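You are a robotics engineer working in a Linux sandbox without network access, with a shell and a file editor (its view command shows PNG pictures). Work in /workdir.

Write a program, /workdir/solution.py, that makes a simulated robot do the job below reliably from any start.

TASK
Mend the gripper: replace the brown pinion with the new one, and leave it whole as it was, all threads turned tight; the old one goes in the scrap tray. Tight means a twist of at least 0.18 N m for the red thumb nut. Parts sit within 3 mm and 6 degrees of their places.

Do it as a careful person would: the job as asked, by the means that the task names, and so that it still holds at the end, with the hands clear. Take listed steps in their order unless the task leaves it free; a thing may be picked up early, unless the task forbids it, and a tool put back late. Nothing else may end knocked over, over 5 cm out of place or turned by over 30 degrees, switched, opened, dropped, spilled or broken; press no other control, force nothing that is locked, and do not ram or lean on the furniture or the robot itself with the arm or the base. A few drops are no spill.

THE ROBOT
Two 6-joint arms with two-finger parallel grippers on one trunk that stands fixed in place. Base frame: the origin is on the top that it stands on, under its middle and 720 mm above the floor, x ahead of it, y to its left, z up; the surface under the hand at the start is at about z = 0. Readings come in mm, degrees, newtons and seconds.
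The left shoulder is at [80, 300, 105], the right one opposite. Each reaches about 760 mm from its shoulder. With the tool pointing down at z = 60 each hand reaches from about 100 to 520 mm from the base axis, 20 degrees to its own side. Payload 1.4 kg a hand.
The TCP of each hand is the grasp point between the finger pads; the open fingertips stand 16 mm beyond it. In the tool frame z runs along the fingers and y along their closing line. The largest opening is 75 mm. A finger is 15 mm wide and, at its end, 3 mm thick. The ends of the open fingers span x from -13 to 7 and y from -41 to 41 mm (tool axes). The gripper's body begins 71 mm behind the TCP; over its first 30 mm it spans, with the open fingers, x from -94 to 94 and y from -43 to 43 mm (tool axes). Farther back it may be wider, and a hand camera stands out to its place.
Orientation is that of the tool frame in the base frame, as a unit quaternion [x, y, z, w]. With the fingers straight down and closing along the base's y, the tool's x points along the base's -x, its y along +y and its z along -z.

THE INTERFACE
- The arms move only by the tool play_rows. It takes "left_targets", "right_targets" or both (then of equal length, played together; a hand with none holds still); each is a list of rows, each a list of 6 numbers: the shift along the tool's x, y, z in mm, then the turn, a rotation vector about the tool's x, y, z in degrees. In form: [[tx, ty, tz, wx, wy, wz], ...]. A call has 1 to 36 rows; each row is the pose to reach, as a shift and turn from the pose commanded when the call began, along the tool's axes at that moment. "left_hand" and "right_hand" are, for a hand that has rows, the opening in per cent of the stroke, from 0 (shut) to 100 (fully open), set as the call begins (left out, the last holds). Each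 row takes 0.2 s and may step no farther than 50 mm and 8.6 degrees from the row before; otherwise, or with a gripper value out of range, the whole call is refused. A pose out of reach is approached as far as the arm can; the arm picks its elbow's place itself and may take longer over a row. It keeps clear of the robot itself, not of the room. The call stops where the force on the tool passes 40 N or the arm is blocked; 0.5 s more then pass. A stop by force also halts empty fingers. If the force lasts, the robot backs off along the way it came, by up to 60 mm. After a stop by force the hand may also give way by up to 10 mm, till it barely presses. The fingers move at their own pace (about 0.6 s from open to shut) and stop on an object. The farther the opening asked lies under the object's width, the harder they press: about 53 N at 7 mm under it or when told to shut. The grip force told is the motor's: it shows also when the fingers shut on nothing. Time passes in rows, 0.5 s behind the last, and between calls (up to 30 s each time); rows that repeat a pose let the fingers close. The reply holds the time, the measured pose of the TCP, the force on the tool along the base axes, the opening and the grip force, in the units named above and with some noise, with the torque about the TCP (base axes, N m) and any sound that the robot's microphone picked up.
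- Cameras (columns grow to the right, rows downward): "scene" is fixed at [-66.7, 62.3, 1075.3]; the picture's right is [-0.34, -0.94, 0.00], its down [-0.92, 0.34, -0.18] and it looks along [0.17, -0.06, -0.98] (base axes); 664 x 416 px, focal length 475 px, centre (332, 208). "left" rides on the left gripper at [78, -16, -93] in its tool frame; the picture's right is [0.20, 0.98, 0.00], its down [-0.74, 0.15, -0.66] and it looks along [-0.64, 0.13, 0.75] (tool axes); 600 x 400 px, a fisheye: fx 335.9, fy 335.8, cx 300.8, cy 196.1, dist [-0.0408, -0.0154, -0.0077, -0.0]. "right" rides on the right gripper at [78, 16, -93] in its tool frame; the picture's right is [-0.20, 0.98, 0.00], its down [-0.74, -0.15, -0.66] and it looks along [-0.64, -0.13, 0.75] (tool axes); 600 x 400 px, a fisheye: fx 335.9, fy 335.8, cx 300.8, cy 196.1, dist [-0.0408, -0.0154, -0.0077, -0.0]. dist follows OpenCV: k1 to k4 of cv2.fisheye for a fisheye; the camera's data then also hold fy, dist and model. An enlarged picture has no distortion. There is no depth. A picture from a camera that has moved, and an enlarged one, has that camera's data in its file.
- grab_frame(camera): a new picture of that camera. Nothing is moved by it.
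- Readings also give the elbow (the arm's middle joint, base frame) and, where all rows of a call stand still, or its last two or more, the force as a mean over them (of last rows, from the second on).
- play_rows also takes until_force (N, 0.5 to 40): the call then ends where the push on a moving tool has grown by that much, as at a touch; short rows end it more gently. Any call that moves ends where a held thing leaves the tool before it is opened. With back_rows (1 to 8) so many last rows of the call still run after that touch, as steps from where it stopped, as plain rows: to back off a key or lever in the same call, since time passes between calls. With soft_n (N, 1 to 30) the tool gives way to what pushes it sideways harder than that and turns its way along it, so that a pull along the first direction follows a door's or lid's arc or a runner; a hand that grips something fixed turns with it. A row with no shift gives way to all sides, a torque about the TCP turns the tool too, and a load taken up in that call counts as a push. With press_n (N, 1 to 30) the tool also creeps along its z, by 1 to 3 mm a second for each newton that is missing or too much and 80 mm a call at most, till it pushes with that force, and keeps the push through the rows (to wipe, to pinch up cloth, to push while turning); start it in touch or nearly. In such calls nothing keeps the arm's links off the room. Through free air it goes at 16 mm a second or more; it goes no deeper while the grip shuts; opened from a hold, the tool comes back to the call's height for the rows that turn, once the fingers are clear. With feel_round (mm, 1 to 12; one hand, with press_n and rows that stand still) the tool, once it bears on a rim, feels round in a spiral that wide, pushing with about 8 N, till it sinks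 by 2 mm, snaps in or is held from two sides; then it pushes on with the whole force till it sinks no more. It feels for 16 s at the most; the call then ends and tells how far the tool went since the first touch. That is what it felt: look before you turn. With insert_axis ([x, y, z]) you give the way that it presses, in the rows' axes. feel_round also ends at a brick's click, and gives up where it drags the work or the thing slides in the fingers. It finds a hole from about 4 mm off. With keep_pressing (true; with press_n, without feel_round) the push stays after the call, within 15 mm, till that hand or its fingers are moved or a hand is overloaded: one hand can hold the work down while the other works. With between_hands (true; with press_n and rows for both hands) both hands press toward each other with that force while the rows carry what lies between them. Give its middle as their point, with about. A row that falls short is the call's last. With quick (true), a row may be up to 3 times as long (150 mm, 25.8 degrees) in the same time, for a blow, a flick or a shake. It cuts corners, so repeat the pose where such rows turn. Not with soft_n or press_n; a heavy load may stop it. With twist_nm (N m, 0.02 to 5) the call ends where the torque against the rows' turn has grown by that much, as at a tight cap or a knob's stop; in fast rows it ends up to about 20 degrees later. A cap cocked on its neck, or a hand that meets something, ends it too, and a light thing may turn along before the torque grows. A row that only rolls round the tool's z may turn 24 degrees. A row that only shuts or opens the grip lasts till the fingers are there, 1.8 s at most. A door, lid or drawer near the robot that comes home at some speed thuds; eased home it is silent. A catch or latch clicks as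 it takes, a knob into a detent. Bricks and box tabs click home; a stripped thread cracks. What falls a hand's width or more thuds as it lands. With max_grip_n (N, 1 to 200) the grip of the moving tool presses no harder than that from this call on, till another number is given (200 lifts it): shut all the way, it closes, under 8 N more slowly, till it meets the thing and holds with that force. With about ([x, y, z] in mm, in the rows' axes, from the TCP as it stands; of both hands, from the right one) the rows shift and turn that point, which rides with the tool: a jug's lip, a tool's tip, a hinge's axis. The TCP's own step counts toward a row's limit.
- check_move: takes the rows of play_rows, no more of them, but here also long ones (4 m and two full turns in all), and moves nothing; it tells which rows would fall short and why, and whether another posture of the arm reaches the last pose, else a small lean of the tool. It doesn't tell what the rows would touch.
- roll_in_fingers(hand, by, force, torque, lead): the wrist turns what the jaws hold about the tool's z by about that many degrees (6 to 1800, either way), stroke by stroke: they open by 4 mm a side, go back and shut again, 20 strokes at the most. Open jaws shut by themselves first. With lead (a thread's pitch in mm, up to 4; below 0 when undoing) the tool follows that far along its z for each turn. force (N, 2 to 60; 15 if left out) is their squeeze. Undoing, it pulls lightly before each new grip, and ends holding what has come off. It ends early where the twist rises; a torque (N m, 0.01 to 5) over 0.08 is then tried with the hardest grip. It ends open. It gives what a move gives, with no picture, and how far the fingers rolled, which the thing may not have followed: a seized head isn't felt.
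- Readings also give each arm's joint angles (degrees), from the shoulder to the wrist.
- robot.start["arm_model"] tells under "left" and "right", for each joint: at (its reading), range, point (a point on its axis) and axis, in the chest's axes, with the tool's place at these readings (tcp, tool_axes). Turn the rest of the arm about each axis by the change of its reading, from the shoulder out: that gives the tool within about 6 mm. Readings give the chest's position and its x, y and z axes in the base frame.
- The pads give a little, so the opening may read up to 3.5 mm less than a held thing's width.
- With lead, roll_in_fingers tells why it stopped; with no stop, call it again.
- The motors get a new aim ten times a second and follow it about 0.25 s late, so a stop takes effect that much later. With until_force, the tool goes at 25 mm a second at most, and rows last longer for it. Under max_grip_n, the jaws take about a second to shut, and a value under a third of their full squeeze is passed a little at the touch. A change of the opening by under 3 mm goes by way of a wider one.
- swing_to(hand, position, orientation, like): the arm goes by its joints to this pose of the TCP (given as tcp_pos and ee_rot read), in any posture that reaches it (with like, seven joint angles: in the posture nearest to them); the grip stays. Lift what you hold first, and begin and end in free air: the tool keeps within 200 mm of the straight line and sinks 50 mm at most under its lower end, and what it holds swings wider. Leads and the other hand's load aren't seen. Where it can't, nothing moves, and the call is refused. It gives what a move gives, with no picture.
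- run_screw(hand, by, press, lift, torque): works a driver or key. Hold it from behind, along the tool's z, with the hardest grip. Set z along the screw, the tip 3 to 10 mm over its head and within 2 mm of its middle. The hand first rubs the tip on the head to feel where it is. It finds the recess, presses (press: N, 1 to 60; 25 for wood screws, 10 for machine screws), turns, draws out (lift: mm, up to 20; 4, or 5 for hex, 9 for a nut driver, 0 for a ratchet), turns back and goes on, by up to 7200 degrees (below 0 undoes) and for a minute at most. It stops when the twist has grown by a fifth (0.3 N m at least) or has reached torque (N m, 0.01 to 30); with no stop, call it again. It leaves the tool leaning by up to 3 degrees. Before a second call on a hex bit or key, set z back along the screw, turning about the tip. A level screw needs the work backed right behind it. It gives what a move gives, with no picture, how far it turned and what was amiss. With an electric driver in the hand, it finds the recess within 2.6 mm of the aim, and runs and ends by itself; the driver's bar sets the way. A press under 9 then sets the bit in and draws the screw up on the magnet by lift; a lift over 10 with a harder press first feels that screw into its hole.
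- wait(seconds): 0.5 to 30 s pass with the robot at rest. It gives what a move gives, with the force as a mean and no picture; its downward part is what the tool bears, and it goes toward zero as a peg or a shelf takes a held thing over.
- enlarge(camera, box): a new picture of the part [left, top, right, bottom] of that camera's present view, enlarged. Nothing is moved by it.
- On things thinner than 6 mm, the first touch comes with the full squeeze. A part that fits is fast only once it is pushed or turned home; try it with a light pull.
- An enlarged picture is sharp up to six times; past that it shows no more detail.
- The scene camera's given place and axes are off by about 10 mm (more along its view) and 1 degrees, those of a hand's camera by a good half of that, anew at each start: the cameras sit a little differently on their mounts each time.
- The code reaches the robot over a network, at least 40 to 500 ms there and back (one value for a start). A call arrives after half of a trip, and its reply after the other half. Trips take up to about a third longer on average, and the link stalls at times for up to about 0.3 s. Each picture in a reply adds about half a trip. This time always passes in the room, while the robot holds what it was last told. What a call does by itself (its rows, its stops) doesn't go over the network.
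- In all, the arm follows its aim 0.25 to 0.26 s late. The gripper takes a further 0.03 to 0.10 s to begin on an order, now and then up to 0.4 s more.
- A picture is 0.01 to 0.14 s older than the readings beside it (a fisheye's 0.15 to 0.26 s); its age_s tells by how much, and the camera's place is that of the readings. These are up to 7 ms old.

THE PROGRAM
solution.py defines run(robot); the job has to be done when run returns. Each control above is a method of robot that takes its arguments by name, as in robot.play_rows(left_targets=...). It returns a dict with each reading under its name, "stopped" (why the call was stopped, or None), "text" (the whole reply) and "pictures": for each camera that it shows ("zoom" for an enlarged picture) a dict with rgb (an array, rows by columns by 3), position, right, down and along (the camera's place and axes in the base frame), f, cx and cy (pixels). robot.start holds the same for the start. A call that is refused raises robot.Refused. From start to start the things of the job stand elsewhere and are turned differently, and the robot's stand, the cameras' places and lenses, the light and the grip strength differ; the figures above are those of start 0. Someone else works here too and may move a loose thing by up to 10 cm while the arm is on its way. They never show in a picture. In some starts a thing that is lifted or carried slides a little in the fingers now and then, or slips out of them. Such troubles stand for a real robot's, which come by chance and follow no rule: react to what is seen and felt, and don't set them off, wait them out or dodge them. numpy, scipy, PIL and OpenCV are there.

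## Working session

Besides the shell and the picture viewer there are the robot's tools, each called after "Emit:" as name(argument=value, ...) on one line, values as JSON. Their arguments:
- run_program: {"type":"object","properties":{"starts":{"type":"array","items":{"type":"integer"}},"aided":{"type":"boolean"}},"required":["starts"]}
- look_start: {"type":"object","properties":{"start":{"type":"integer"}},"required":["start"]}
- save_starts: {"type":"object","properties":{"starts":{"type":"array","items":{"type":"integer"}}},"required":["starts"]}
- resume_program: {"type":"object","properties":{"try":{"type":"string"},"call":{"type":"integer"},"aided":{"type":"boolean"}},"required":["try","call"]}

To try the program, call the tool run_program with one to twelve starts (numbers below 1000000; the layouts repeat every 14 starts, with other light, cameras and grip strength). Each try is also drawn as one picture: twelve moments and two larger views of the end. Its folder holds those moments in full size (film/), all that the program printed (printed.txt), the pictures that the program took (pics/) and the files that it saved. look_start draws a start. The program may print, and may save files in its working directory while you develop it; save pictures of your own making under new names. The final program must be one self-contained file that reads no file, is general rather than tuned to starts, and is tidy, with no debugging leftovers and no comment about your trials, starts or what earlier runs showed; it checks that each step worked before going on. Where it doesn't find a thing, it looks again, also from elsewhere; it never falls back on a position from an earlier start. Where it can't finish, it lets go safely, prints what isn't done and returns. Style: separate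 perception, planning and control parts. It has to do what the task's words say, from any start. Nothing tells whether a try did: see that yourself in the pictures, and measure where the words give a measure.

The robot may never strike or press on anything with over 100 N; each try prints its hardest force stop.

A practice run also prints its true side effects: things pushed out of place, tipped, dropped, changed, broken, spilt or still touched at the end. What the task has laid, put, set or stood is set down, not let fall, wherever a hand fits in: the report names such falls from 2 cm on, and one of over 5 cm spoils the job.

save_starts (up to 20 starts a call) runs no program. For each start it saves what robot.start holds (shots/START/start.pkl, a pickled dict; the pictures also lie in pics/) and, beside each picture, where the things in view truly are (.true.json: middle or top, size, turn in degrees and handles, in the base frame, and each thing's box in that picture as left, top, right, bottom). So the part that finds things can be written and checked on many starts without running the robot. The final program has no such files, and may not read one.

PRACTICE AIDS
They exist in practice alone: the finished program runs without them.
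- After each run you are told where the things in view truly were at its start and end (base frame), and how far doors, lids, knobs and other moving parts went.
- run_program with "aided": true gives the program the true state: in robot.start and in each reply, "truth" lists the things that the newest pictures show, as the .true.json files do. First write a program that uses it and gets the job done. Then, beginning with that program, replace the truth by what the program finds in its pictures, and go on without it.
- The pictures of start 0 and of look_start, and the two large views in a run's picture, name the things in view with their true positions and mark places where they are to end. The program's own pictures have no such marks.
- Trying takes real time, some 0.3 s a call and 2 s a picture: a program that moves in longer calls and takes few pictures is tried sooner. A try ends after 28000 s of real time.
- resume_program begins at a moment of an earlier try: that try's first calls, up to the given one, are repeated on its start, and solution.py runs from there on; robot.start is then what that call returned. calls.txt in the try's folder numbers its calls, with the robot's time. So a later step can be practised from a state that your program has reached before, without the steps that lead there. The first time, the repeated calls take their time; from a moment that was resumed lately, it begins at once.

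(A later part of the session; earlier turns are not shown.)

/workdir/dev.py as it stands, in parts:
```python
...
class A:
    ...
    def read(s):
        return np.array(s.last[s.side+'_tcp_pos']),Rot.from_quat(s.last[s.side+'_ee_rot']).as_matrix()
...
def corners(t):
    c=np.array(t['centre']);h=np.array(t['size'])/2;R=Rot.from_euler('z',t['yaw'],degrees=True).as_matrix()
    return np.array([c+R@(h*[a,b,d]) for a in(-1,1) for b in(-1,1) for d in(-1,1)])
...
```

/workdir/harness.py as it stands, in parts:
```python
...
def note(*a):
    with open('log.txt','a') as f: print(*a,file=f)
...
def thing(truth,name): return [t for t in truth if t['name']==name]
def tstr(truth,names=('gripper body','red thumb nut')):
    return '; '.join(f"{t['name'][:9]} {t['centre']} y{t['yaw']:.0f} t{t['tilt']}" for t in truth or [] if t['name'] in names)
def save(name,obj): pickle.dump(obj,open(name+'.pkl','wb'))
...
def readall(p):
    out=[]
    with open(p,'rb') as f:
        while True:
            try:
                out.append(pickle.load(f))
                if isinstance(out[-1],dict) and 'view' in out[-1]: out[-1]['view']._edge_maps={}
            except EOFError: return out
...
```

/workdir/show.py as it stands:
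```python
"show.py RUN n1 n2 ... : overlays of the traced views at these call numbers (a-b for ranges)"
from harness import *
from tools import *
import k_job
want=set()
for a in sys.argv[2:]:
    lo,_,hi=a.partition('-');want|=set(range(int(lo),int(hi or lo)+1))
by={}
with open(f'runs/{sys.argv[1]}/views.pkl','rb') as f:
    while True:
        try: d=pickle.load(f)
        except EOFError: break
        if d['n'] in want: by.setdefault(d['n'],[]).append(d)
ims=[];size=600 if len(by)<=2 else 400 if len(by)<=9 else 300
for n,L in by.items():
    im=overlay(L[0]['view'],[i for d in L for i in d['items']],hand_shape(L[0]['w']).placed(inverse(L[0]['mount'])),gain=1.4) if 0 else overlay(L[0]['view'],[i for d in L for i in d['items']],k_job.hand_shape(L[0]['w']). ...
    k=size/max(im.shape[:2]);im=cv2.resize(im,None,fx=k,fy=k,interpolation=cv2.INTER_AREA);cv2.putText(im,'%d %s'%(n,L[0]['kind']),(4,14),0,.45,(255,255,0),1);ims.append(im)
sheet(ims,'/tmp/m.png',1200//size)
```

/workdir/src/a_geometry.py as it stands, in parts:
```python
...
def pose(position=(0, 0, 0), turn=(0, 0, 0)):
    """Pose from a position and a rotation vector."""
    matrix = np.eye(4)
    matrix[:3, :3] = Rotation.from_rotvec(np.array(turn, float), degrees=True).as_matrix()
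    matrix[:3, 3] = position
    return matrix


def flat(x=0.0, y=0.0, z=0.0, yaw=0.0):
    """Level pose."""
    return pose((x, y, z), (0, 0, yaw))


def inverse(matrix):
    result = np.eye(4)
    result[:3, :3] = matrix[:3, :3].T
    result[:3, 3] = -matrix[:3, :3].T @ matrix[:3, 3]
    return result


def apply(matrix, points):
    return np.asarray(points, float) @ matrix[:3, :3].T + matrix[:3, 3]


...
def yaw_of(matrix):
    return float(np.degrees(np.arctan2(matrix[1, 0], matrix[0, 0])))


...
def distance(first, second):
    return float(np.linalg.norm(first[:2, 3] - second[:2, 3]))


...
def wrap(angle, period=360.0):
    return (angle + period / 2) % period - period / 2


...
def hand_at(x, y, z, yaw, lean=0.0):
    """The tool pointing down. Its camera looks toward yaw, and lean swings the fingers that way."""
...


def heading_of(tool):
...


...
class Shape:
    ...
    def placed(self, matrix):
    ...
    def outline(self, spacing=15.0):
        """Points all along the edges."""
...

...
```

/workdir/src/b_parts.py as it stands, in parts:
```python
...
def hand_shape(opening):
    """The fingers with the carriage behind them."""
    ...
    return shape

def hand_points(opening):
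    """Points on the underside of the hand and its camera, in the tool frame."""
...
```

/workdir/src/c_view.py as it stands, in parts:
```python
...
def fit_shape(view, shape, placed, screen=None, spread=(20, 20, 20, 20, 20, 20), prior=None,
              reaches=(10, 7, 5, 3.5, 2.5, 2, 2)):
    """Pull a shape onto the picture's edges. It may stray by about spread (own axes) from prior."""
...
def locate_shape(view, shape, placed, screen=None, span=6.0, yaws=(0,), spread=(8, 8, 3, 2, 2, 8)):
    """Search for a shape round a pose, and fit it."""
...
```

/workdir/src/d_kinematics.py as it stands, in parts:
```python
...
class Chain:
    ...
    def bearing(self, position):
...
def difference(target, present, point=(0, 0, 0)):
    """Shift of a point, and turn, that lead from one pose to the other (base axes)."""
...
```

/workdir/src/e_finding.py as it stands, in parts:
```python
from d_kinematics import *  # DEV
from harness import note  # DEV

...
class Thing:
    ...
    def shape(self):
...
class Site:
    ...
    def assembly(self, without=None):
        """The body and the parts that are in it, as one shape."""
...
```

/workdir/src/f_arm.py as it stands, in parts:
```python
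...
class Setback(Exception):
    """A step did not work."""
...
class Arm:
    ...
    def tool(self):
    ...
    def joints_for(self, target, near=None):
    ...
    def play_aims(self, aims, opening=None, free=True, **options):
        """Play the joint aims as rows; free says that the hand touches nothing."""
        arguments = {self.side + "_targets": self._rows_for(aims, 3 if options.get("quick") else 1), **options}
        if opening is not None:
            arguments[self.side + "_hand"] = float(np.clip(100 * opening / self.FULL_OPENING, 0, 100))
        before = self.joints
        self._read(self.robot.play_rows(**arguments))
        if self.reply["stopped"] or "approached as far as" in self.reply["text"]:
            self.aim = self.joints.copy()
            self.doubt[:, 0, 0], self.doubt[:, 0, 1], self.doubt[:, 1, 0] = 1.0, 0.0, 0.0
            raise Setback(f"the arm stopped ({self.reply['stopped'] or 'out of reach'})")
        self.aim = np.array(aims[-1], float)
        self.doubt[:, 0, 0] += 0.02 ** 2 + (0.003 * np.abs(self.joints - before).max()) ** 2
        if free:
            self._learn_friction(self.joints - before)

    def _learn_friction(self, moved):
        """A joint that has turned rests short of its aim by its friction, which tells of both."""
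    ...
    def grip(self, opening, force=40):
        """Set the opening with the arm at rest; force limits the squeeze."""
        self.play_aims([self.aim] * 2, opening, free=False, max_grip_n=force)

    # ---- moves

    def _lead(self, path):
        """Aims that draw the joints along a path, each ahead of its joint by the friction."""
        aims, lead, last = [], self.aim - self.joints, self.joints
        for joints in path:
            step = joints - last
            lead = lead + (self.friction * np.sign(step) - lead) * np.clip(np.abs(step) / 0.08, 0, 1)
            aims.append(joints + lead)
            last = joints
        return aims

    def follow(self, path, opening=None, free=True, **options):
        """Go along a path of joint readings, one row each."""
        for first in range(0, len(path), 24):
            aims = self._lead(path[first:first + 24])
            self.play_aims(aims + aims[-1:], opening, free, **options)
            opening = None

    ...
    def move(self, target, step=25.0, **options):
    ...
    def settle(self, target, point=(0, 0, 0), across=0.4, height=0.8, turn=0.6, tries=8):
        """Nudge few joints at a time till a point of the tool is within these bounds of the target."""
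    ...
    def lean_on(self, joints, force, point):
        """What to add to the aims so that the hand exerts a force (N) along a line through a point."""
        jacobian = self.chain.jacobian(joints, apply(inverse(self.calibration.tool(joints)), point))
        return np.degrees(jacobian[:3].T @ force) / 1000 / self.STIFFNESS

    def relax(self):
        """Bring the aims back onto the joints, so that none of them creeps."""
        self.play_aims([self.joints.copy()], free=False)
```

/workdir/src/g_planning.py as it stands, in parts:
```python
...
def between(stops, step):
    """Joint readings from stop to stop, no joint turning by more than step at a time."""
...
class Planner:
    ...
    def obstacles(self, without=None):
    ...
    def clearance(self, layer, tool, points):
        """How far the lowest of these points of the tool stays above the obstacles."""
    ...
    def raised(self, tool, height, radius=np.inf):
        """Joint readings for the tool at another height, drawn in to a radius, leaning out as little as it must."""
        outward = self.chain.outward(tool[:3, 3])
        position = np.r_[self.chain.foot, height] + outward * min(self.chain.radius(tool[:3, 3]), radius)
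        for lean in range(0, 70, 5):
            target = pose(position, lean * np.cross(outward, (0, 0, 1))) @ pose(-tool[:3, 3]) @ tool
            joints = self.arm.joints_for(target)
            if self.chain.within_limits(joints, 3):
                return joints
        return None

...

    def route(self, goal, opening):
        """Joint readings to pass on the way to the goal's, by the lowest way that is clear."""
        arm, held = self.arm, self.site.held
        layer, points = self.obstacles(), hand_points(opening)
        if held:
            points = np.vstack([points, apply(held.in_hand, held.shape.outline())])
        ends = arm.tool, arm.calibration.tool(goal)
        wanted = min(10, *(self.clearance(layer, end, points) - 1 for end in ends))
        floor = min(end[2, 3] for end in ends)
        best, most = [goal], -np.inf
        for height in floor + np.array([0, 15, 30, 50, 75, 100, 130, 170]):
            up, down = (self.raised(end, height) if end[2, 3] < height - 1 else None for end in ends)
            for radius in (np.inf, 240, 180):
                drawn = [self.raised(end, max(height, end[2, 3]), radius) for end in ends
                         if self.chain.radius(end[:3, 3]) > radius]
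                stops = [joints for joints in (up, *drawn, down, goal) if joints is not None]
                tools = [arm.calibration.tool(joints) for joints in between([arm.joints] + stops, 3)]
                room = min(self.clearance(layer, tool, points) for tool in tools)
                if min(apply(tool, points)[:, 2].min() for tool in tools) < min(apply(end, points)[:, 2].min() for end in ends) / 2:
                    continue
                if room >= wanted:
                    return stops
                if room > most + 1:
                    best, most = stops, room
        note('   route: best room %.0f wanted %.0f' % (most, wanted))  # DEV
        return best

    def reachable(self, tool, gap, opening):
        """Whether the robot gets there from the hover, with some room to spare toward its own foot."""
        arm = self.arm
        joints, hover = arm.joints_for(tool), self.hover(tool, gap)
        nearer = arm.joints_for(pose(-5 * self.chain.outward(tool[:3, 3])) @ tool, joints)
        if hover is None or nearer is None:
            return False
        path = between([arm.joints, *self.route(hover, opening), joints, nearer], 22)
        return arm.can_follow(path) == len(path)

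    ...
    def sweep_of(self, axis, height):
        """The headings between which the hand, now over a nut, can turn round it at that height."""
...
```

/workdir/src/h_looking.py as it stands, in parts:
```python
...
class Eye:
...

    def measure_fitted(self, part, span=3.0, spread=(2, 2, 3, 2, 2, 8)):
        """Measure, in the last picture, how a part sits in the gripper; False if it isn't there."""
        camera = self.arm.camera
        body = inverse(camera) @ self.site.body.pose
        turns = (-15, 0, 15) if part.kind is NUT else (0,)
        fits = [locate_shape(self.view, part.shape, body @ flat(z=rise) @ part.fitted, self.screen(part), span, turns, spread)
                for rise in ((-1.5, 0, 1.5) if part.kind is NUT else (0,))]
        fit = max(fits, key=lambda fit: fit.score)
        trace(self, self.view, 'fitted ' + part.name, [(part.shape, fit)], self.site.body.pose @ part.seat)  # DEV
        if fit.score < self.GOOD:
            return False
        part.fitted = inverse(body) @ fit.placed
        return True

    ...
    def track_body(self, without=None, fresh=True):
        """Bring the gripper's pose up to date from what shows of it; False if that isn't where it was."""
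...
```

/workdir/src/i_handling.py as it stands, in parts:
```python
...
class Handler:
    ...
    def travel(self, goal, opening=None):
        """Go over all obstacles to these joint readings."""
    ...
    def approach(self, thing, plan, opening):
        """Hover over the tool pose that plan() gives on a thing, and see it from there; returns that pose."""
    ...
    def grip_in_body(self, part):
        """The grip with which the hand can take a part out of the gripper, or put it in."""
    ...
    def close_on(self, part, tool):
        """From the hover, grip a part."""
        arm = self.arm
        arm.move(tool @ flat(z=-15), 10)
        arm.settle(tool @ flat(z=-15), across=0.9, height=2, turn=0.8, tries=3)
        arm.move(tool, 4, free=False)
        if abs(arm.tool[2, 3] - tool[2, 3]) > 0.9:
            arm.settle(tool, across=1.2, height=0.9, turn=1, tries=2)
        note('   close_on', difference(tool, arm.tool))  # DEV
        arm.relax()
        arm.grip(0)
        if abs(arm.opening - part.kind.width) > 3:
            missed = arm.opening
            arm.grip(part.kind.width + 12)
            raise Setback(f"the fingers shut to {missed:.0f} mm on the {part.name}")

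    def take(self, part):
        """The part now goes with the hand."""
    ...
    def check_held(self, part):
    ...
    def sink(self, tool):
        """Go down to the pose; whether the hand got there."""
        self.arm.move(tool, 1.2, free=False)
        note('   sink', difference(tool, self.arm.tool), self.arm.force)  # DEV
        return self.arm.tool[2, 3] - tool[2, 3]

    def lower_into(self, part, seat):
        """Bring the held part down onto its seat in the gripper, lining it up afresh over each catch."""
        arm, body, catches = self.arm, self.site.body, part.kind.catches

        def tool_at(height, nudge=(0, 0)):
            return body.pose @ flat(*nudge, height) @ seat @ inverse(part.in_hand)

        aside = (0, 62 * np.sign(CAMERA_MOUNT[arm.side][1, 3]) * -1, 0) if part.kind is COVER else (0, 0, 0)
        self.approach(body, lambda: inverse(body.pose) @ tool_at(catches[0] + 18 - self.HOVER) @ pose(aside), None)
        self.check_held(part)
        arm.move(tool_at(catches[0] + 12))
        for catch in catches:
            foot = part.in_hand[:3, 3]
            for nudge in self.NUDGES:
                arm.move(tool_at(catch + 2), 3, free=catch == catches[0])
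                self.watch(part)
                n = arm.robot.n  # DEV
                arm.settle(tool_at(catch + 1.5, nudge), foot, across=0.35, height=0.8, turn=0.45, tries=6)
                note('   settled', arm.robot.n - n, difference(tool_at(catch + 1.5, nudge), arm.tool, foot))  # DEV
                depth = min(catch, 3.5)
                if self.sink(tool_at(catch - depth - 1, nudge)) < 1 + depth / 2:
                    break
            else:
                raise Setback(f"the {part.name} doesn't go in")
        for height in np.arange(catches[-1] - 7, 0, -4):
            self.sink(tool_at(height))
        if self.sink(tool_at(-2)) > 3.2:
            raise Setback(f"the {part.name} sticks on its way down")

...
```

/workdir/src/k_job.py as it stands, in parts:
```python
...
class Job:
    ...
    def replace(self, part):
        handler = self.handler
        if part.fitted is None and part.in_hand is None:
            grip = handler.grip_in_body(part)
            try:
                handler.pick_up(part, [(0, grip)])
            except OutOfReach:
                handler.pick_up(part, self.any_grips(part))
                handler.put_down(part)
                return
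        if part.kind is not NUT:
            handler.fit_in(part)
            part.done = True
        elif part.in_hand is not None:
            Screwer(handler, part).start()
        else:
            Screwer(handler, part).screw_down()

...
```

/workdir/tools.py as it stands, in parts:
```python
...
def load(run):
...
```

```bash
cd /workdir && cat > /tmp/q.py <<'E'
import sys; sys.path.insert(0,'/workdir')
from harness import *
C=readall('runs/022_start4/calls.pkl')
last=None
for n,k,a,r in C:
    if 36<=n<=131 and k=='play_rows':
        tr=r.get('truth')
        b=thing(tr,'gripper body')[0];nu=min(thing(tr,'red thumb nut'),key=lambda t:np.hypot(t['centre'][0]-244,t['centre'][1]+299))
        if len(a['right_targets'])>2 or a.get('right_hand')==0: print(n,len(a['right_targets']),a.get('right_hand',''),r['right_tcp_pos'],'w',r['right_gripper_width'],'F',r['right_force'],'| b',b['centre'],b['yaw'],b['tilt'],'n',nu['centre'],nu['yaw'],nu['foot_top_z'])
E
python3 /tmp/q.py | cut -c1-260
```

```text
36 5  [245.3, -300.6, 94.0] w 41.4 F [0.2, 0.3, 1.3] | b [217.0, -350.0, 31.0] -118.0 0 n [245.0, -299.0, 69.0] -118.0 [53.0, 85.0]
39 10  [244.2, -300.9, 92.9] w 35.5 F [4.5, 1.0, 2.5] | b [217.0, -350.0, 31.0] -118.0 0 n [245.0, -299.0, 69.0] -118.0 [53.0, 85.0]
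40 2 0.0 [243.2, -300.7, 92.6] w 24.4 F [2.4, 0.3, 1.1] | b [217.0, -350.0, 31.0] -118.0 0 n [245.0, -299.0, 69.0] -118.0 [53.0, 85.0]
41 18  [245.9, -299.5, 95.2] w 24.4 F [3.0, 1.1, 1.7] | b [217.0, -350.0, 31.0] -118.0 0 n [245.0, -299.0, 70.0] 101.0 [54.0, 86.0]
44 18  [243.9, -300.1, 93.0] w 36.6 F [2.9, 1.0, 2.6] | b [217.0, -350.0, 31.0] -118.0 0 n [245.0, -299.0, 70.0] 101.0 [54.0, 86.0]
45 2 0.0 [243.4, -300.0, 92.6] w 24.1 F [-0.4, 0.9, -0.3] | b [217.0, -350.0, 31.0] -118.0 0 n [245.0, -299.0, 70.0] 100.0 [54.0, 86.0]
46 18  [244.4, -297.5, 95.4] w 23.3 F [3.3, -0.5, 2.2] | b [219.0, -350.0, 31.0] -116.0 0 n [244.0, -298.0, 70.0] -44.0 [54.0, 86.0]
49 18  [237.7, -297.8, 91.9] w 36.3 F [1.0, -0.5, 1.5] | b [219.0, -350.0, 31.0] -116.0 0 n [244.0, -298.0, 70.0] -52.0 [54.0, 86.0]
50 2 0.0 [241.4, -298.3, 92.3] w 24.4 F [2.3, 0.4, 1.4] | b [218.0, -350.0, 31.0] -116.0 0 n [244.0, -297.0, 70.0] -51.0 [54.0, 86.0]
51 18  [244.3, -297.8, 95.3] w 24.4 F [3.6, -0.4, 2.7] | b [218.0, -350.0, 31.0] -116.0 0 n [244.0, -297.0, 71.0] 169.0 [55.0, 87.0]
54 18  [238.9, -299.0, 91.9] w 36.3 F [1.8, -0.1, 0.6] | b [218.0, -350.0, 31.0] -116.0 0 n [244.0, -297.0, 71.0] 169.0 [55.0, 87.0]
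55 2 0.0 [240.8, -299.4, 92.1] w 24.8 F [2.4, 2.1, 0.6] | b [218.0, -349.0, 31.0] -115.0 0 n [243.0, -297.0, 71.0] 170.0 [55.0, 87.0]
56 18  [241.7, -295.6, 94.8] w 24.4 F [2.6, 1.5, 1.7] | b [217.0, -348.0, 31.0] -114.0 0 n [241.0, -295.0, 71.0] 31.0 [55.0, 87.0]
62 18  [235.4, -297.5, 92.0] w 35.5 F [1.9, 0.0, 2.1] | b [217.0, -348.0, 31.0] -114.0 0 n [241.0, -295.0, 71.0] 31.0 [55.0, 87.0]
63 2 0.0 [238.3, -297.9, 92.5] w 24.8 F [2.1, 0.2, 0.7] | b [217.0, -348.0, 31.0] -114.0 0 n [241.0, -295.0, 71.0] 31.0 [55.0, 87.0]
64 18  [240.9, -293.4, 94.9] w 24.8 F [4.3, -1.2, 3.6] | b [217.0, -348.0, 31.0] -114.0 0 n [241.0, -295.0, 72.0] -108.0 [56.0, 88.0]
67 18  [236.6, -296.3, 91.6] w 35.9 F [2.3, -0.6, 0.8] | b [217.0, -348.0, 31.0] -114.0 0 n [241.0, -295.0, 72.0] -108.0 [56.0, 88.0]
68 2 0.0 [238.4, -297.0, 91.2] w 24.8 F [1.5, 0.2, 1.2] | b [217.0, -348.0, 31.0] -113.0 0 n [240.0, -295.0, 72.0] -108.0 [56.0, 88.0]
69 18  [240.8, -294.3, 94.5] w 24.8 F [3.3, -0.8, -1.4] | b [217.0, -348.0, 31.0] -113.0 0 n [240.0, -295.0, 73.0] 112.0 [57.0, 89.0]
72 18  [238.6, -296.4, 94.9] w 35.9 F [1.0, 0.8, 0.9] | b [217.0, -348.0, 31.0] -113.0 0 n [240.0, -295.0, 73.0] 112.0 [57.0, 89.0]
73 2 0.0 [238.1, -296.2, 94.8] w 24.8 F [3.6, -0.6, 1.2] | b [217.0, -348.0, 31.0] -113.0 0 n [239.0, -295.0, 73.0] 111.0 [57.0, 89.0]
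74 18  [240.6, -294.5, 97.5] w 24.8 F [2.3, -0.4, 4.6] | b [217.0, -348.0, 31.0] -113.0 0 n [239.0, -295.0, 73.0] -29.0 [57.0, 89.0]
77 18  [235.7, -296.1, 91.6] w 35.9 F [3.4, 0.1, 1.3] | b [217.0, -348.0, 31.0] -113.0 0 n [239.0, -295.0, 73.0] -29.0 [57.0, 89.0]
78 2 0.0 [237.0, -296.7, 91.7] w 24.4 F [0.4, 0.1, 0.2] | b [217.0, -348.0, 31.0] -113.0 0 n [239.0, -295.0, 73.0] -29.0 [57.0, 89.0]
79 18  [241.6, -294.6, 94.7] w 24.4 F [2.2, 1.1, -1.2] | b [217.0, -348.0, 31.0] -114.0 0 n [241.0, -295.0, 74.0] -170.0 [58.0, 90.0]
85 16  [239.3, -296.8, 96.2] w 36.3 F [-0.2, 0.1, -0.4] | b [217.0, -348.0, 31.0] -114.0 0 n [241.0, -295.0, 74.0] -170.0 [58.0, 90.0]
86 2 0.0 [239.3, -296.6, 96.3] w 24.8 F [-1.1, 0.4, 0.2] | b [217.0, -348.0, 31.0] -113.0 0 n [240.0, -295.0, 74.0] -171.0 [58.0, 90.0]
87 14  [240.7, -294.2, 98.7] w 24.8 F [3.8, -1.1, 1.6] | b [217.0, -348.0, 31.0] -113.0 0 n [240.0, -294.0, 74.0] -15.0 [58.0, 91.0]
90 13  [233.9, -295.1, 95.3] w 35.9 F [3.5, -0.4, 1.2] | b [217.0, -348.0, 31.0] -113.0 0 n [240.0, -295.0, 74.0] -15.0 [58.0, 90.0]
91 2 0.0 [236.3, -294.2, 95.9] w 23.7 F [3.4, 1.6, 1.8] | b [217.0, -347.0, 31.0] -112.0 0 n [238.0, -294.0, 74.0] -13.0 [58.0, 90.0]
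92 14  [239.4, -295.6, 98.2] w 23.7 F [5.5, 0.3, 1.0] | b [217.0, -347.0, 31.0] -112.0 0 n [238.0, -293.0, 75.0] 145.0 [59.0, 91.0]
98 13  [236.0, -294.8, 98.7] w 35.5 F [2.8, -0.1, 1.0] | b [217.0, -347.0, 31.0] -112.0 0 n [238.0, -293.0, 75.0] 145.0 [59.0, 91.0]
99 2 0.0 [236.7, -294.8, 98.8] w 24.1 F [3.4, -0.2, 1.5] | b [217.0, -347.0, 31.0] -112.0 0 n [238.0, -293.0, 75.0] 145.0 [59.0, 91.0]
100 12  [238.5, -293.7, 100.9] w 24.1 F [1.7, 0.5, 1.2] | b [217.0, -347.0, 31.0] -112.0 0 n [238.0, -293.0, 75.0] -79.0 [59.0, 91.0]
103 12  [232.8, -294.8, 97.3] w 35.9 F [2.5, -0.1, 1.6] | b [217.0, -347.0, 31.0] -112.0 0 n [238.0, -293.0, 75.0] -86.0 [59.0, 91.0]
104 2 0.0 [234.6, -293.7, 97.4] w 23.7 F [0.9, 0.0, 0.9] | b [217.0, -347.0, 31.0] -112.0 0 n [237.0, -293.0, 75.0] -90.0 [59.0, 92.0]
105 12  [238.7, -294.0, 99.3] w 23.7 F [3.0, -0.7, 1.5] | b [217.0, -347.0, 31.0] -112.0 0 n [238.0, -293.0, 75.0] 48.0 [59.0, 92.0]
106 5  [238.1, -293.9, 100.7] w 23.7 F [0.6, -0.5, -2.2] | b [217.0, -347.0, 31.0] -112.0 0 n [238.0, -293.0, 76.0] 48.0 [60.0, 93.0]
108 3  [238.9, -294.2, 99.0] w 23.7 F [1.9, 0.4, 3.6] | b [217.0, -347.0, 31.0] -112.0 0 n [238.0, -293.0, 75.0] 48.0 [59.0, 91.0]
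114 3  [235.4, -293.1, 99.6] w 36.6 F [2.3, 0.2, 2.8] | b [217.0, -347.0, 31.0] -112.0 0 n [238.0, -293.0, 75.0] 49.0 [59.0, 91.0]
115 2 0.0 [235.9, -292.8, 100.0] w 25.5 F [0.9, -0.5, 0.7] | b [217.0, -347.0, 31.0] -112.0 0 n [236.0, -293.0, 75.0] 51.0 [57.0, 93.0]
116 16  [237.0, -295.3, 97.7] w 24.8 F [5.3, -0.4, 2.1] | b [217.0, -347.0, 31.0] -112.0 0 n [238.0, -293.0, 75.0] -131.0 [59.0, 91.0]
117 5  [236.2, -294.4, 98.1] w 24.8 F [-1.1, 0.1, -6.9] | b [217.0, -347.0, 31.0] -112.0 0 n [238.0, -293.0, 75.0] -131.0 [59.0, 91.0]
125 3  [235.7, -294.0, 99.0] w 35.9 F [2.2, -1.0, 0.3] | b [217.0, -347.0, 31.0] -111.0 0 n [238.0, -293.0, 75.0] -131.0 [59.0, 91.0]
126 2 0.0 [236.0, -294.0, 99.1] w 23.3 F [3.2, -1.0, 1.9] | b [217.0, -347.0, 31.0] -111.0 0 n [238.0, -293.0, 75.0] -132.0 [59.0, 91.0]
127 19  [239.1, -292.6, 101.5] w 23.3 F [1.6, 1.1, 3.0] | b [217.0, -347.0, 31.0] -111.0 0 n [238.0, -293.0, 75.0] 93.0 [59.0, 91.0]
128 5  [238.8, -294.1, 105.5] w 23.3 F [-2.1, 0.2, -2.4] | b [217.0, -347.0, 31.0] -111.0 0 n [238.0, -293.0, 79.0] 93.0 [63.0, 95.0]
130 4  [239.0, -293.0, 114.4] w 23.3 F [-0.1, -0.3, -2.0] | b [217.0, -347.0, 31.0] -111.0 0 n [238.0, -293.0, 88.0] 93.0 [72.0, 104.0]
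```

```bash
cd /workdir && python3 show.py 022_start4 374-380 && python3 - <<'E'
import sys; sys.path.insert(0,'/workdir')
from harness import *
C=readall('runs/022_start4/calls.pkl')
print([t for t in C[376][3]['truth'] if 'centre' not in t])
E
```

```text
[{'name': 'grip scrap', 'top': [115.0, 76.0, 4.0], 'size': [124.0, 84.0], 'yaw': -83.0}]
```

View /tmp/m.png

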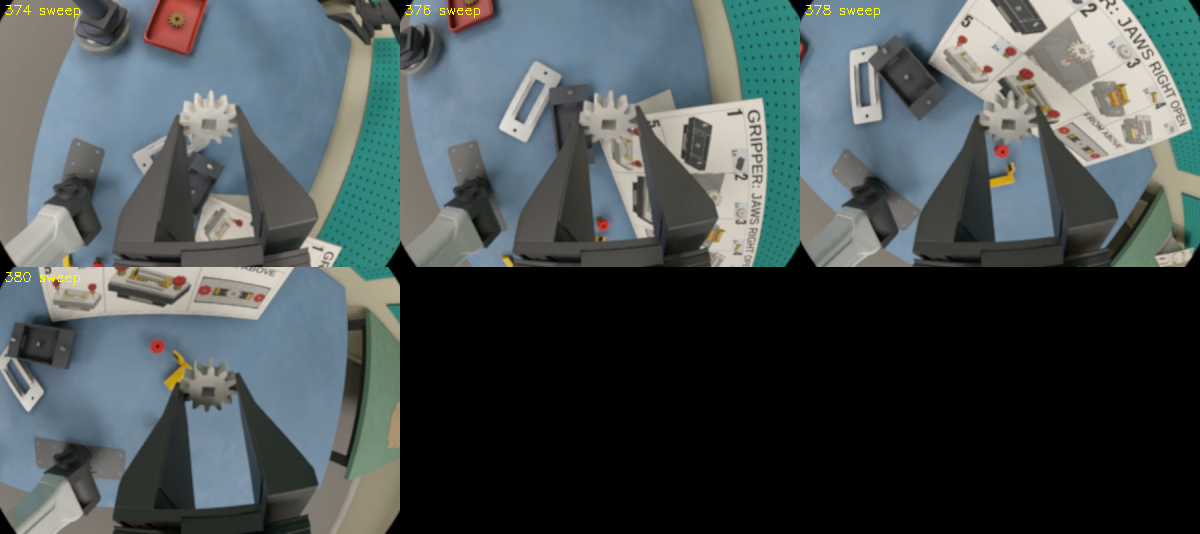

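```bash
cd /workdir && cp -r src /tmp/src_v1 && python3 - <<'E'
import re
def sub(path,old,new,cnt=1):
    s=open(path).read(); assert old in s,(path,old); open(path,'w').write(s.replace(old,new,cnt))
f='src/f_arm.py'
sub(f,'''        self.aim = np.array(aims[-1], float)
        self.doubt[:, 0, 0] += 0.02 ** 2 + (0.003 * np.abs(self.joints - before).max()) ** 2
        if free:
            self._learn_friction(self.joints - before)
''','''        turned = self._last_turns([self.aim, *aims], self.joints - before)
        self.aim = np.array(aims[-1], float)
        self.doubt[:, 0, 0] += 0.02 ** 2 + (0.003 * np.abs(self.joints - before).max()) ** 2
        if free:
            self._learn_friction(turned)

    def _last_turns(self, aims, moved):
        """How far each joint has turned since it last reversed."""
        run, reversed_ = np.zeros(6), np.zeros(6, bool)
        for step in np.diff(aims, axis=0):
            reverses = run * step < 0
            run, reversed_ = np.where(reverses, step, run + step), reversed_ | reverses
        return np.where(reversed_, np.sign(run) * np.maximum(np.abs(run) - 2 * self.friction - 0.2, 0), moved)
''')
sub(f,'''        """Set the opening with the arm at rest; force limits the squeeze."""
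        self.play_aims([self.aim] * 2, opening, free=False, max_grip_n=force)
''','''        """Set the opening, with the aims back on the joints so that none of them creeps."""
        self.play_aims([self.joints.copy()] * 3, opening, free=False, max_grip_n=force)
''')
sub(f,'''
    def relax(self):
        """Bring the aims back onto the joints, so that none of them creeps."""
        self.play_aims([self.joints.copy()], free=False)
''','')
sub(f,'''    def follow(self, path, opening=None, free=True, **options):
        """Go along a path of joint readings, one row each."""
        for first in range(0, len(path), 24):
            aims = self._lead(path[first:first + 24])
''','''    def follow(self, path, opening=None, free=True, **options):
        """Go along a path of joint readings, one row each."""
        for first in range(0, len(path), 24):
            aims = self.leads(path[first:first + 24])
''')
sub(f,'def _lead(self','def leads(self')

f='src/g_planning.py'
s=open(f).read()
a=s.index('    def route(');b=s.index('    def reachable(')
s=s[:a]+'''    def route(self, goal, opening):
        """Joint readings that lead straight up, across by the lowest way that is clear, and down to the goal's."""
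        arm, held = self.arm, self.site.held
        points = hand_points(opening)
        if held:
            points = np.vstack([points, apply(held.in_hand, held.shape.outline())])
        ends = arm.tool, arm.calibration.tool(goal)
        layer = np.maximum(self.obstacles(), JAW_HEIGHT if distance(*ends) > 40 else 1)
        best, most = [goal], -np.inf
        for height in min(end[2, 3] for end in ends) + np.array([0, 10, 20, 35, 50, 70, 95, 125, 160, 200]):
            up, down = (self.raised(end, height) if end[2, 3] < height - 1 else joints
                        for end, joints in zip(ends, (arm.joints, goal)))
            for radius in (np.inf, 240, 180):
                drawn = [self.raised(end, max(height, end[2, 3]), radius) for end in ends
                         if self.chain.radius(end[:3, 3]) > radius]
                stops = [up, *drawn, down]
                if any(joints is None for joints in stops):
                    continue
                room = min(self.clearance(layer, arm.calibration.tool(joints), points)
                           for joints in [up] + between(stops, 3))
                if room > most + 3:
                    best, most = stops[up is arm.joints:] + [goal] * (down is not goal), room
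                if room >= 10:
                    return best
        note('   route: best room %.0f' % most)  # DEV
        return best

'''+s[b:]
s=s.replace("                if room > most + 3:\n","                if room > min(most + 3, 10):\n").replace("                if room >= 10:\n                    return best","                if room > 10:\n                    return best")
open(f,'w').write(s)

f='src/i_handling.py'
s=open(f).read()
s=s.replace("        arm.relax()\n","")
s=s.replace('''        joints = self.arm.joints
        self.travel(self.planner.raised(self.arm.tool, 230, 190))
        return joints
''','''        arm = self.arm
        if arm.tool[2, 3] < 220:
            x, y, _ = arm.tool[:3, 3]
            self.travel(self.planner.raised(hand_at(x, y, 0, arm.chain.bearing((x, y))), 230, 190))
''')
s=s.replace('''        self.approach(body, lambda: inverse(body.pose) @ tool_at(catches[0] + 18 - self.HOVER) @ pose(aside), None)
''','''        clear = max(catches[0] + 18, self.site.assembly().corners[:, 2].max() + 8 - seat[2, 3])
        self.approach(body, lambda: inverse(body.pose) @ tool_at(clear - self.HOVER) @ pose(aside), None)
''')
open(f,'w').write(s)

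f='src/h_looking.py'
sub(f,'''        turns = (-15, 0, 15) if part.kind is NUT else (0,)
        fits = [locate_shape(self.view, part.shape, body @ flat(z=rise) @ part.fitted, self.screen(part), span, turns, spread)
                for rise in ((-1.5, 0, 1.5) if part.kind is NUT else (0,))]
        fit = max(fits, key=lambda fit: fit.score)
''','''        screen = self.screen(part)
        if part.kind is NUT:
            fit = max((fit_shape(self.view, part.shape, body @ part.seat @ flat(0, 0, rise, turn), screen,
                                 (0.05, 0.05, 2, 0.1, 0.1, 15), reaches=(5, 3.5, 2.5, 2))
                       for rise in np.arange(0, 8, 1.2) for turn in (0, 15, 30)), key=lambda fit: fit.score)
        else:
            fit = locate_shape(self.view, part.shape, body @ part.fitted, screen, 3, (0,), (2, 2, 3, 2, 2, 8))
''')
sub(f,"def measure_fitted(self, part, span=3.0, spread=(2, 2, 3, 2, 2, 8)):","def measure_fitted(self, part):")
sub(f,'''        camera = self.arm.camera
        body = inverse(camera) @ self.site.body.pose
''','''        body = inverse(self.arm.camera) @ self.site.body.pose
''')
E
cat > /tmp/q.py <<'E'
import sys; sys.path.insert(0,'/workdir')
from harness import *
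from k_job import *
V={}
with open('runs/022_start4/views.pkl','rb') as f:
    while True:
        try: d=pickle.load(f)
        except EOFError: break
        if d['kind'] in('track','fitted thumb nut'): V.setdefault(d['n'],{})[d['kind']]=d
for n,D in V.items():
    if len(D)<2: continue
    d=D['track'];view=d['view'];shape,body=d['items'][0]
    old=inverse(body)@D['fitted thumb nut']['items'][0][1]
    seat=flat(58*np.sign(old[0,3]),0,53)
    screen=hand_shape(d['w']).placed(inverse(d['mount']))+shape.placed(body)
    t=time.time()
    fits=[fit_shape(view,NUT.shape,body@seat@flat(0,0,r,y),screen,(0.05,0.05,2,0.1,0.1,15),reaches=(5,3.5,2.5,2)) for r in np.arange(0,8,1.2) for y in (0,15,30)]
    fits.sort(key=lambda f:-f.score)
    tr=min(thing(d['truth'],'red thumb nut'),key=lambda t:np.hypot(*(np.array(t['centre'][:2])-(d['camera']@body@seat)[:2,3])))
    print(n,'old %.2f'%(old[2,3]-53),[(round(f.score,2),f.count,round((inverse(body)@f.placed)[2,3]-53,2)) for f in fits[:4]],tr['foot_top_z'],'%.1fs'%(time.time()-t))
E
python3 /tmp/q.py | sed 's/np.float64//g'
```

```text
32 old 0.04 [(0.88, 57, (0.38)), (0.88, 57, (0.35)), (0.88, 57, (0.32)), (0.88, 57, (0.38))] [53.0, 85.0] 0.2s
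59 old 1.14 [(0.77, 67, (2.03)), (0.77, 67, (2.05)), (0.77, 67, (2.01)), (0.77, 67, (2.03))] [55.0, 87.0] 0.2s
82 old 3.93 [(0.67, 76, (4.77)), (0.67, 76, (4.79)), (0.67, 76, (4.81)), (0.65, 76, (4.82))] [58.0, 90.0] 0.2s
95 old 5.65 [(0.76, 53, (5.72)), (0.76, 53, (5.73)), (0.76, 53, (5.74)), (0.68, 55, (5.8))] [59.0, 91.0] 0.2s
111 old 6.93 [(0.51, 81, (6.44)), (0.48, 81, (6.67)), (0.42, 82, (6.1)), (0.42, 82, (6.09))] [59.0, 91.0] 0.2s
122 old 5.78 [(0.61, 124, (5.51)), (0.6, 124, (5.52)), (0.59, 125, (5.5)), (0.59, 125, (5.51))] [59.0, 91.0] 0.2s
150 old -0.26 [(0.84, 62, (0.42)), (0.84, 62, (0.4)), (0.84, 62, (0.45)), (0.84, 62, (0.48))] [53.0, 85.0] 0.2s
177 old 3.16 [(0.49, 149, (2.86)), (0.49, 149, (2.88)), (0.47, 148, (2.83)), (0.4, 150, (2.93))] [55.0, 87.0] 0.2s
195 old 4.29 [(0.32, 147, (4.53)), (0.32, 147, (3.99)), (0.3, 139, (3.78)), (0.3, 140, (4.7))] [57.0, 89.0] 0.2s
```

```bash
cd /workdir && sed -i 's/(0.05, 0.05, 2, 0.1, 0.1, 15), reaches/(0.15, 0.15, 2, 0.3, 0.3, 15), reaches/' src/h_looking.py && sed -i 's/(0.05,0.05,2,0.1,0.1,15)/(0.15,0.15,2,0.3,0.3,15)/' /tmp/q.py && python3 /tmp/q.py | sed 's/np.float64//g'
cat > src/j_screwing.py <<'E'
from i_handling import *  # DEV


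# =============================================================================
# Control: the thumb nuts
# =============================================================================

class Screwer:
    """Turns a nut by strokes of the whole hand round the nut's axis."""

    THREAD = 6.0        # the nut is free this high over its seat; it rises by 1 mm a turn
    GRIP_HEIGHT = 39.4
    OPENING = 38.0
    LIGHT, FIRM = 3.0, 24.0     # N on the nut: to keep it on its thread, and the gripper from turning along
    TIGHT = 0.28        # N m

    def __init__(self, handler, nut):
        self.handler, self.nut = handler, nut
        self.arm, self.eye, self.site = handler.arm, handler.eye, handler.site
        self.low = self.high = None     # the headings between which the hand can turn
        self.rise = 0.0                 # of the nut over its seat

    @property
    def axis(self):
        return (self.site.body.pose @ self.nut.seat)[:3, 3]

    @property
    def heading(self):
        bearing = self.arm.chain.bearing(self.axis)
        return bearing + wrap(heading_of(self.arm.tool) - bearing)

    def tool_at(self, heading, lift=0.0):
        x, y, z = self.axis
        return hand_at(x, y, z + self.GRIP_HEIGHT + self.rise + lift, heading)

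    def set_rise(self, rise):
        self.rise = float(np.clip(rise, 0, self.THREAD))
        self.nut.fitted = flat(z=self.rise) @ self.nut.seat

    def measure(self):
        """See where the gripper stands, and how high the nut over its seat."""
        if not (self.eye.track_body(self.nut) and self.eye.measure_fitted(self.nut)):
            raise Setback("the nut doesn't show on its stud")
        return self.nut.fitted[2, 3] - COVER_TOP

    def find_sweep(self):
        self.low, self.high = self.handler.planner.sweep_of(self.axis, self.axis[2] + self.GRIP_HEIGHT)
        note('   sweep', self.low, self.high, 'bearing %.0f' % self.arm.chain.bearing(self.axis))  # DEV
        if self.high - self.low < NUT.period:
            raise Setback("the hand has no room to turn the nut")

    def surround(self):
        """Bring the open fingers down round the nut."""
        handler, nut = self.handler, self.nut
        handler.approach(self.site.body, lambda: nut.seat @ handler.grip_in_body(nut), self.OPENING + 6)
        self.set_rise(self.measure())
        self.find_sweep()
        self.arm.move(self.tool_at(self.heading, 12), 10)
        self.arm.move(self.tool_at(self.heading), 4)

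    def arc(self, angle, step, lift=0.0):
        """Joint readings for a turn of the hand round the nut."""
        path, start = [self.arm.joints], self.heading
        count = int(abs(angle) / step) + 1
        for share in np.arange(1, count + 1) / count:
            path.append(self.arm.joints_for(self.tool_at(start + angle * share, lift * share), path[-1]))
            if path[-1] is None:
                raise Setback("a pose was out of reach")
        return path[1:]

    def take_hold(self, heading, force=30, look=False):
        """Open, go round to a heading and grip the nut again."""
        arm = self.arm
        if arm.opening < self.OPENING - 3:
            arm.grip(self.OPENING)
        if look:
            self.eye.track_body(self.nut)
        arm.follow(self.arc(heading - self.heading, 14), quick=True)
        note('   hold', difference(self.tool_at(self.heading), arm.tool))  # DEV
        arm.settle(self.tool_at(self.heading), across=1.0, height=1.2, turn=1.0, tries=2)
        arm.grip(0, force)
        if abs(arm.opening - NUT.width) > 3:
            raise Setback("the fingers missed the nut")

    def stroke(self, angle):
        """Turn the held nut anticlockwise by an angle."""
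        arm = self.arm
        path = self.arc(angle, 12, np.clip(self.rise + angle / 360, 0, self.THREAD) - self.rise)
        aims = [aim + arm.lean_on(joints, self.LIGHT, self.axis) for joints, aim in zip(path, arm.leads(path))]
        arm.play_aims(aims + aims[-1:], free=False, quick=True)
        self.set_rise(self.rise + angle / 360)
        note('   stroke %.0f rise %.2f' % (angle, self.rise), difference(self.tool_at(self.heading), arm.tool), 'w %.1f tw %.2f' % (arm.opening, arm.twist), 't', arm.reply['time'], tstr(arm.robot.truth))  # DEV

    def run(self, turns):
        """Turn the nut anticlockwise, in strokes of whole lobes, and keep hold of it."""
        lobes, most = round(abs(turns) * 360 / NUT.period), int((self.high - self.low) / NUT.period)
        count = int(np.ceil(lobes / most))
        for number in range(count):
            angle = np.sign(turns) * NUT.period * ((lobes + number) // count)
            self.take_hold((self.low + self.high - angle) / 2, look=number % 3 == 2)
            self.stroke(angle)

    def press_round(self, steps):
        """Turn the held nut in steps while pressing the gripper onto the bench over its feet; yields each twist."""
        arm = self.arm
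        foot = apply(self.site.body.pose, self.nut.seat[:3, 3] * (0.35, 1, 0))
        start, joints, turned = arm.tool, arm.joints, 0.0
        for number, step in enumerate(steps):
            turned, last = turned + step, joints
            joints = arm.joints_for(pose(start[:3, 3]) @ flat(yaw=turned) @ pose(-start[:3, 3]) @ start, last)
            lead = arm.friction * np.clip((joints - last) / 0.1, -1, 1)
            press = arm.lean_on(joints, self.FIRM, foot)
            if number == 0:
                arm.play_aims([last + press * share for share in (0.25, 0.5, 0.75, 1)], free=False)
            arm.play_aims([joints + lead + press] * 2, free=False)
            note('   press %.0f twist %.2f j6 lead %.2f' % (turned, arm.twist, arm.aim[5] - arm.joints[5]), arm.force, tstr(arm.robot.truth))  # DEV
            yield arm.twist

    def ease_off(self):
        arm = self.arm
        arm.play_aims([arm.aim + (arm.joints - arm.aim) * share for share in (0.3, 0.6, 0.85, 1)], free=False)

    # ---- off

    def unscrew(self):
        """Run the nut off its stud and lift it."""
        self.surround()
        if self.rise < 1:
            self.set_rise(0)
            self.take_hold(max(self.low, self.heading - 20), 60)
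            list(self.press_round([15, 15, 15]))
            self.ease_off()
            self.set_rise(45 / 360)
        self.run(self.THREAD - self.rise + 0.2)
        for _ in range(8):
            if self.comes_off():
                return
            self.run(0.6)
        raise Setback("the nut doesn't come off")

    def comes_off(self):
        """Lift the nut a little, and further only if the gripper stays behind."""
        arm, nut, body = self.arm, self.nut, self.site.body
        start, before = arm.tool, body.pose
        self.handler.take(nut)
        for lift in (4, 6, 8):
            if arm.tool[2, 3] - start[2, 3] < 3:
                arm.move(pose((0, 0, lift)) @ start, 1.5, free=False)
        lifted = arm.tool[2, 3] - start[2, 3]
        stays = self.eye.track_body() and self.axis[2] - (before @ nut.seat)[2, 3] < 1.5
        note('   lifted %.1f' % lifted, stays, tstr(arm.robot.truth))  # DEV
        if not stays or lifted < 2.5:
            arm.move(start, 1.5, free=False)
            body.pose, nut.in_hand = before, None
            self.set_rise(self.THREAD)
            return False
        arm.move(pose((0, 0, 14)) @ start, 4)
        self.handler.check_held(nut)
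        return True

    # ---- on

    def start(self):
        """Set the held nut on its stud and screw it on."""
        nut = self.nut
        turn = yaw_of(inverse(nut.seat) @ self.handler.grip_in_body(nut) @ nut.in_hand)
        self.handler.lower_into(nut, flat(z=self.THREAD) @ nut.seat @ flat(yaw=turn))
        nut.in_hand = None
        self.set_rise(self.THREAD)
        self.find_sweep()
        self.stroke(self.low - self.heading)
        self.screw_down()

    def resume(self):
        """Go on with a nut that is on its stud."""
        self.surround()
        self.screw_down()

    def screw_down(self):
        """Run the nut down its stud and turn it tight."""
        if self.rise > 4:
            self.run(2.8 - self.rise)
            self.arm.grip(self.OPENING)
            if self.measure() > 4.8:
                raise Setback("the nut doesn't take the thread")
        if self.rise > 1:
            self.run(0.8 - self.rise)
        self.tighten()
        self.leave()

    def tighten(self):
        """Turn on step by step till the twist is reached."""
        for _ in range(int(1000 / (self.high - self.low)) + 1):
            self.take_hold(self.high, 60, look=True)
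            twists = [0.0]

            def steps():
                while self.heading > self.low + 5:
                    yield -3 if max(twists[-2:]) > 0.1 else -14

            for twist in self.press_round(steps()):
                twists.append(twist)
                if np.mean(twists[-2:]) >= self.TIGHT or (len(twists) > 13 and min(twists[-13:]) > 0.15):
                    self.ease_off()
                    return self.set_rise(0)
            self.ease_off()
            self.set_rise(self.rise - (self.high - self.low) / 360)
        raise Setback("the nut doesn't get tight")

    def leave(self):
        """Let go, and see from above that the nut is down on its seat."""
        self.arm.grip(self.OPENING + 4)
        self.handler.rise(self.axis[2] + self.GRIP_HEIGHT + 25, 5)
        if self.measure() > 1.3:
            raise Setback("the nut got tight before it was down")
        self.nut.done = True
E
python3 - <<'E'
def sub(path,old,new,cnt=1):
    s=open(path).read(); assert old in s,(path,old); open(path,'w').write(s.replace(old,new,cnt))
sub('/workdir/src/f_arm.py','''        """What to add to the aims so that the hand exerts a force (N) along a line through a point."""
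        jacobian = self.chain.jacobian(joints, apply(inverse(self.calibration.tool(joints)), point))
        return np.degrees(jacobian[:3].T @ force) / 1000 / self.STIFFNESS''','''        """What to add to the aims so that the hand presses down with a force (N), on a line through a point."""
        jacobian = self.chain.jacobian(joints, apply(inverse(self.calibration.tool(joints)), point))
        return np.degrees(-force * jacobian[2]) / 1000 / self.STIFFNESS''')
sub('/workdir/src/k_job.py','Screwer(handler, part).screw_down()','Screwer(handler, part).resume()')
sub('/workdir/src/e_finding.py','from harness import note  # DEV','from harness import note, tstr  # DEV')
sub('/workdir/harness.py','''    return '; '.join(f"{t['name'][:9]} {t['centre']} y{t['yaw']:.0f} t{t['tilt']}" for t in truth or [] if t['name'] in names)''','''    return '; '.join("%s %.0f,%.0f,%.0f y%.0f%s"%(t['name'].split()[-1][:4],*t['centre'],t['yaw'],' t%s'%t['tilt'] if t['tilt'] else '') for t in truth or [] if t['name'] in names)''')
sub('/workdir/src/i_handling.py',"note('   sink', difference(tool, self.arm.tool), self.arm.force)","note('   sink', difference(tool, self.arm.tool), self.arm.force, tstr(self.arm.robot.truth, ('gripper body', 'new pinion', 'yellow jaw', 'slotted cover', 'red thumb nut')))")
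E
python3 mkdev.py 022_start4/st324.pkl && python3 -c "
import sys; sys.path.insert(0,'.'); import harness, k_job"
```

```text
32 old 0.04 [(0.94, 57, (0.32)), (0.94, 57, (0.37)), (0.94, 57, (0.27)), (0.94, 57, (0.32))] [53.0, 85.0] 0.1s
59 old 1.14 [(0.79, 67, (2.01)), (0.78, 67, (2.03)), (0.78, 67, (2.0)), (0.78, 67, (1.96))] [55.0, 87.0] 0.1s
82 old 3.93 [(0.74, 76, (4.79)), (0.73, 78, (4.66)), (0.73, 78, (4.69)), (0.73, 78, (4.72))] [58.0, 90.0] 0.1s
95 old 5.65 [(0.77, 53, (5.75)), (0.77, 53, (5.82)), (0.77, 53, (5.79)), (0.69, 53, (5.86))] [59.0, 91.0] 0.2s
111 old 6.93 [(0.78, 81, (6.27)), (0.77, 81, (6.24)), (0.56, 82, (6.47)), (0.55, 83, (6.43))] [59.0, 91.0] 0.2s
122 old 5.78 [(0.74, 124, (5.63)), (0.73, 124, (5.62)), (0.73, 125, (5.65)), (0.73, 124, (5.6))] [59.0, 91.0] 0.2s
150 old -0.26 [(0.93, 62, (0.45)), (0.92, 64, (0.38)), (0.92, 64, (0.44)), (0.92, 64, (0.49))] [53.0, 85.0] 0.1s
177 old 3.16 [(0.76, 149, (2.98)), (0.76, 149, (2.96)), (0.75, 149, (2.9)), (0.75, 149, (2.88))] [55.0, 87.0] 0.2s
195 old 4.29 [(0.77, 139, (4.31)), (0.41, 146, (4.46)), (0.35, 141, (4.61)), (0.31, 139, (3.82))] [57.0, 89.0] 0.2s
```

Emit:
resume_program(try="022_start4", call=324, aided=true)

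```text
start 4: the program crashed; ended at 1174 s after 321 calls; force stops 0; side effects: none; picture: runs/023_start4/film.png
truly, at the start (base frame, mm): gripper body middle [217.0, -350.0, 31.0], turned -118.0 degrees; new pinion middle [235.0, -560.0, 5.0], turned -5.0 degrees; yellow jaw middle [233.0, -345.0, 52.0], turned -118.0 degrees; yellow jaw middle [202.0, -356.0, 52.0], turned 62.0 degrees; slotted cover middle [217.0, -350.0, 53.0], turned -118.0 degrees; red thumb nut middle [245.0, -299.0, 69.0], turned -118.0 degrees; red thumb nut middle [190.0, -401.0, 69.0], turned -118.0 degrees; brown pinion middle [217.0, -350.0, 33.0], turned -118.0 degrees; leaflet middle [451.0, -411.0, 133.0], turned -80.0 degrees; scrap tray middle [115.0, 76.0, 14.0], turned -83.0 degrees
truly, at the end (base frame, mm): gripper body middle [222.0, -358.0, 31.0], turned -127.0 degrees; new pinion middle [222.0, -359.0, 33.0], turned 51.0 degrees; yellow jaw middle [238.0, -356.0, 52.0], turned -127.0 degrees; yellow jaw middle [206.0, -361.0, 52.0], turned 53.0 degrees; slotted cover middle [222.0, -359.0, 53.0], turned 53.0 degrees; red thumb nut middle [291.0, -433.0, 16.0], turned -11.0 degrees; red thumb nut middle [187.0, -405.0, 69.0], turned -172.0 degrees; brown pinion middle [119.0, 75.0, 9.0], turned -127.0 degrees; leaflet middle [451.0, -411.0, 133.0], turned -80.0 degrees; scrap tray middle [115.0, 76.0, 14.0], turned -83.0 degrees
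Traceback (most recent call last):
  File "solution.py", line 5, in run
    job=restore_job(robot,'022_start4/st324.pkl');job.work()
                                                  ~~~~~~~~^^
  File "/workdir/src/k_job.py", line 133, in work
    step[1]()
    ~~~~~~~^^
  File "/workdir/src/k_job.py", line 127, in <lambda>
    return f"put in the {part.name}", lambda: self.replace(part)
                                              ~~~~~~~~~~~~^^^^^^
  File "/workdir/src/k_job.py", line 112, in replace
    Screwer(handler, part).start()
    ~~~~~~~~~~~~~~~~~~~~~~~~~~~~^^
  File "/workdir/src/j_screwing.py", line 172, in start
    self.screw_down()
    ~~~~~~~~~~~~~~~^^
  File "/workdir/src/j_screwing.py", line 189, in screw_down
    self.leave()
    ~~~~~~~~~~^^
  File "/workdir/src/j_screwing.py", line 214, in leave
    if self.measure() > 1.3:
       ~~~~~~~~~~~~^^
  File "/workdir/src/j_screwing.py", line 43, in measure
    raise Setback("the nut doesn't show on its stud")
f_arm.Setback: the nut doesn't show on its stud
```

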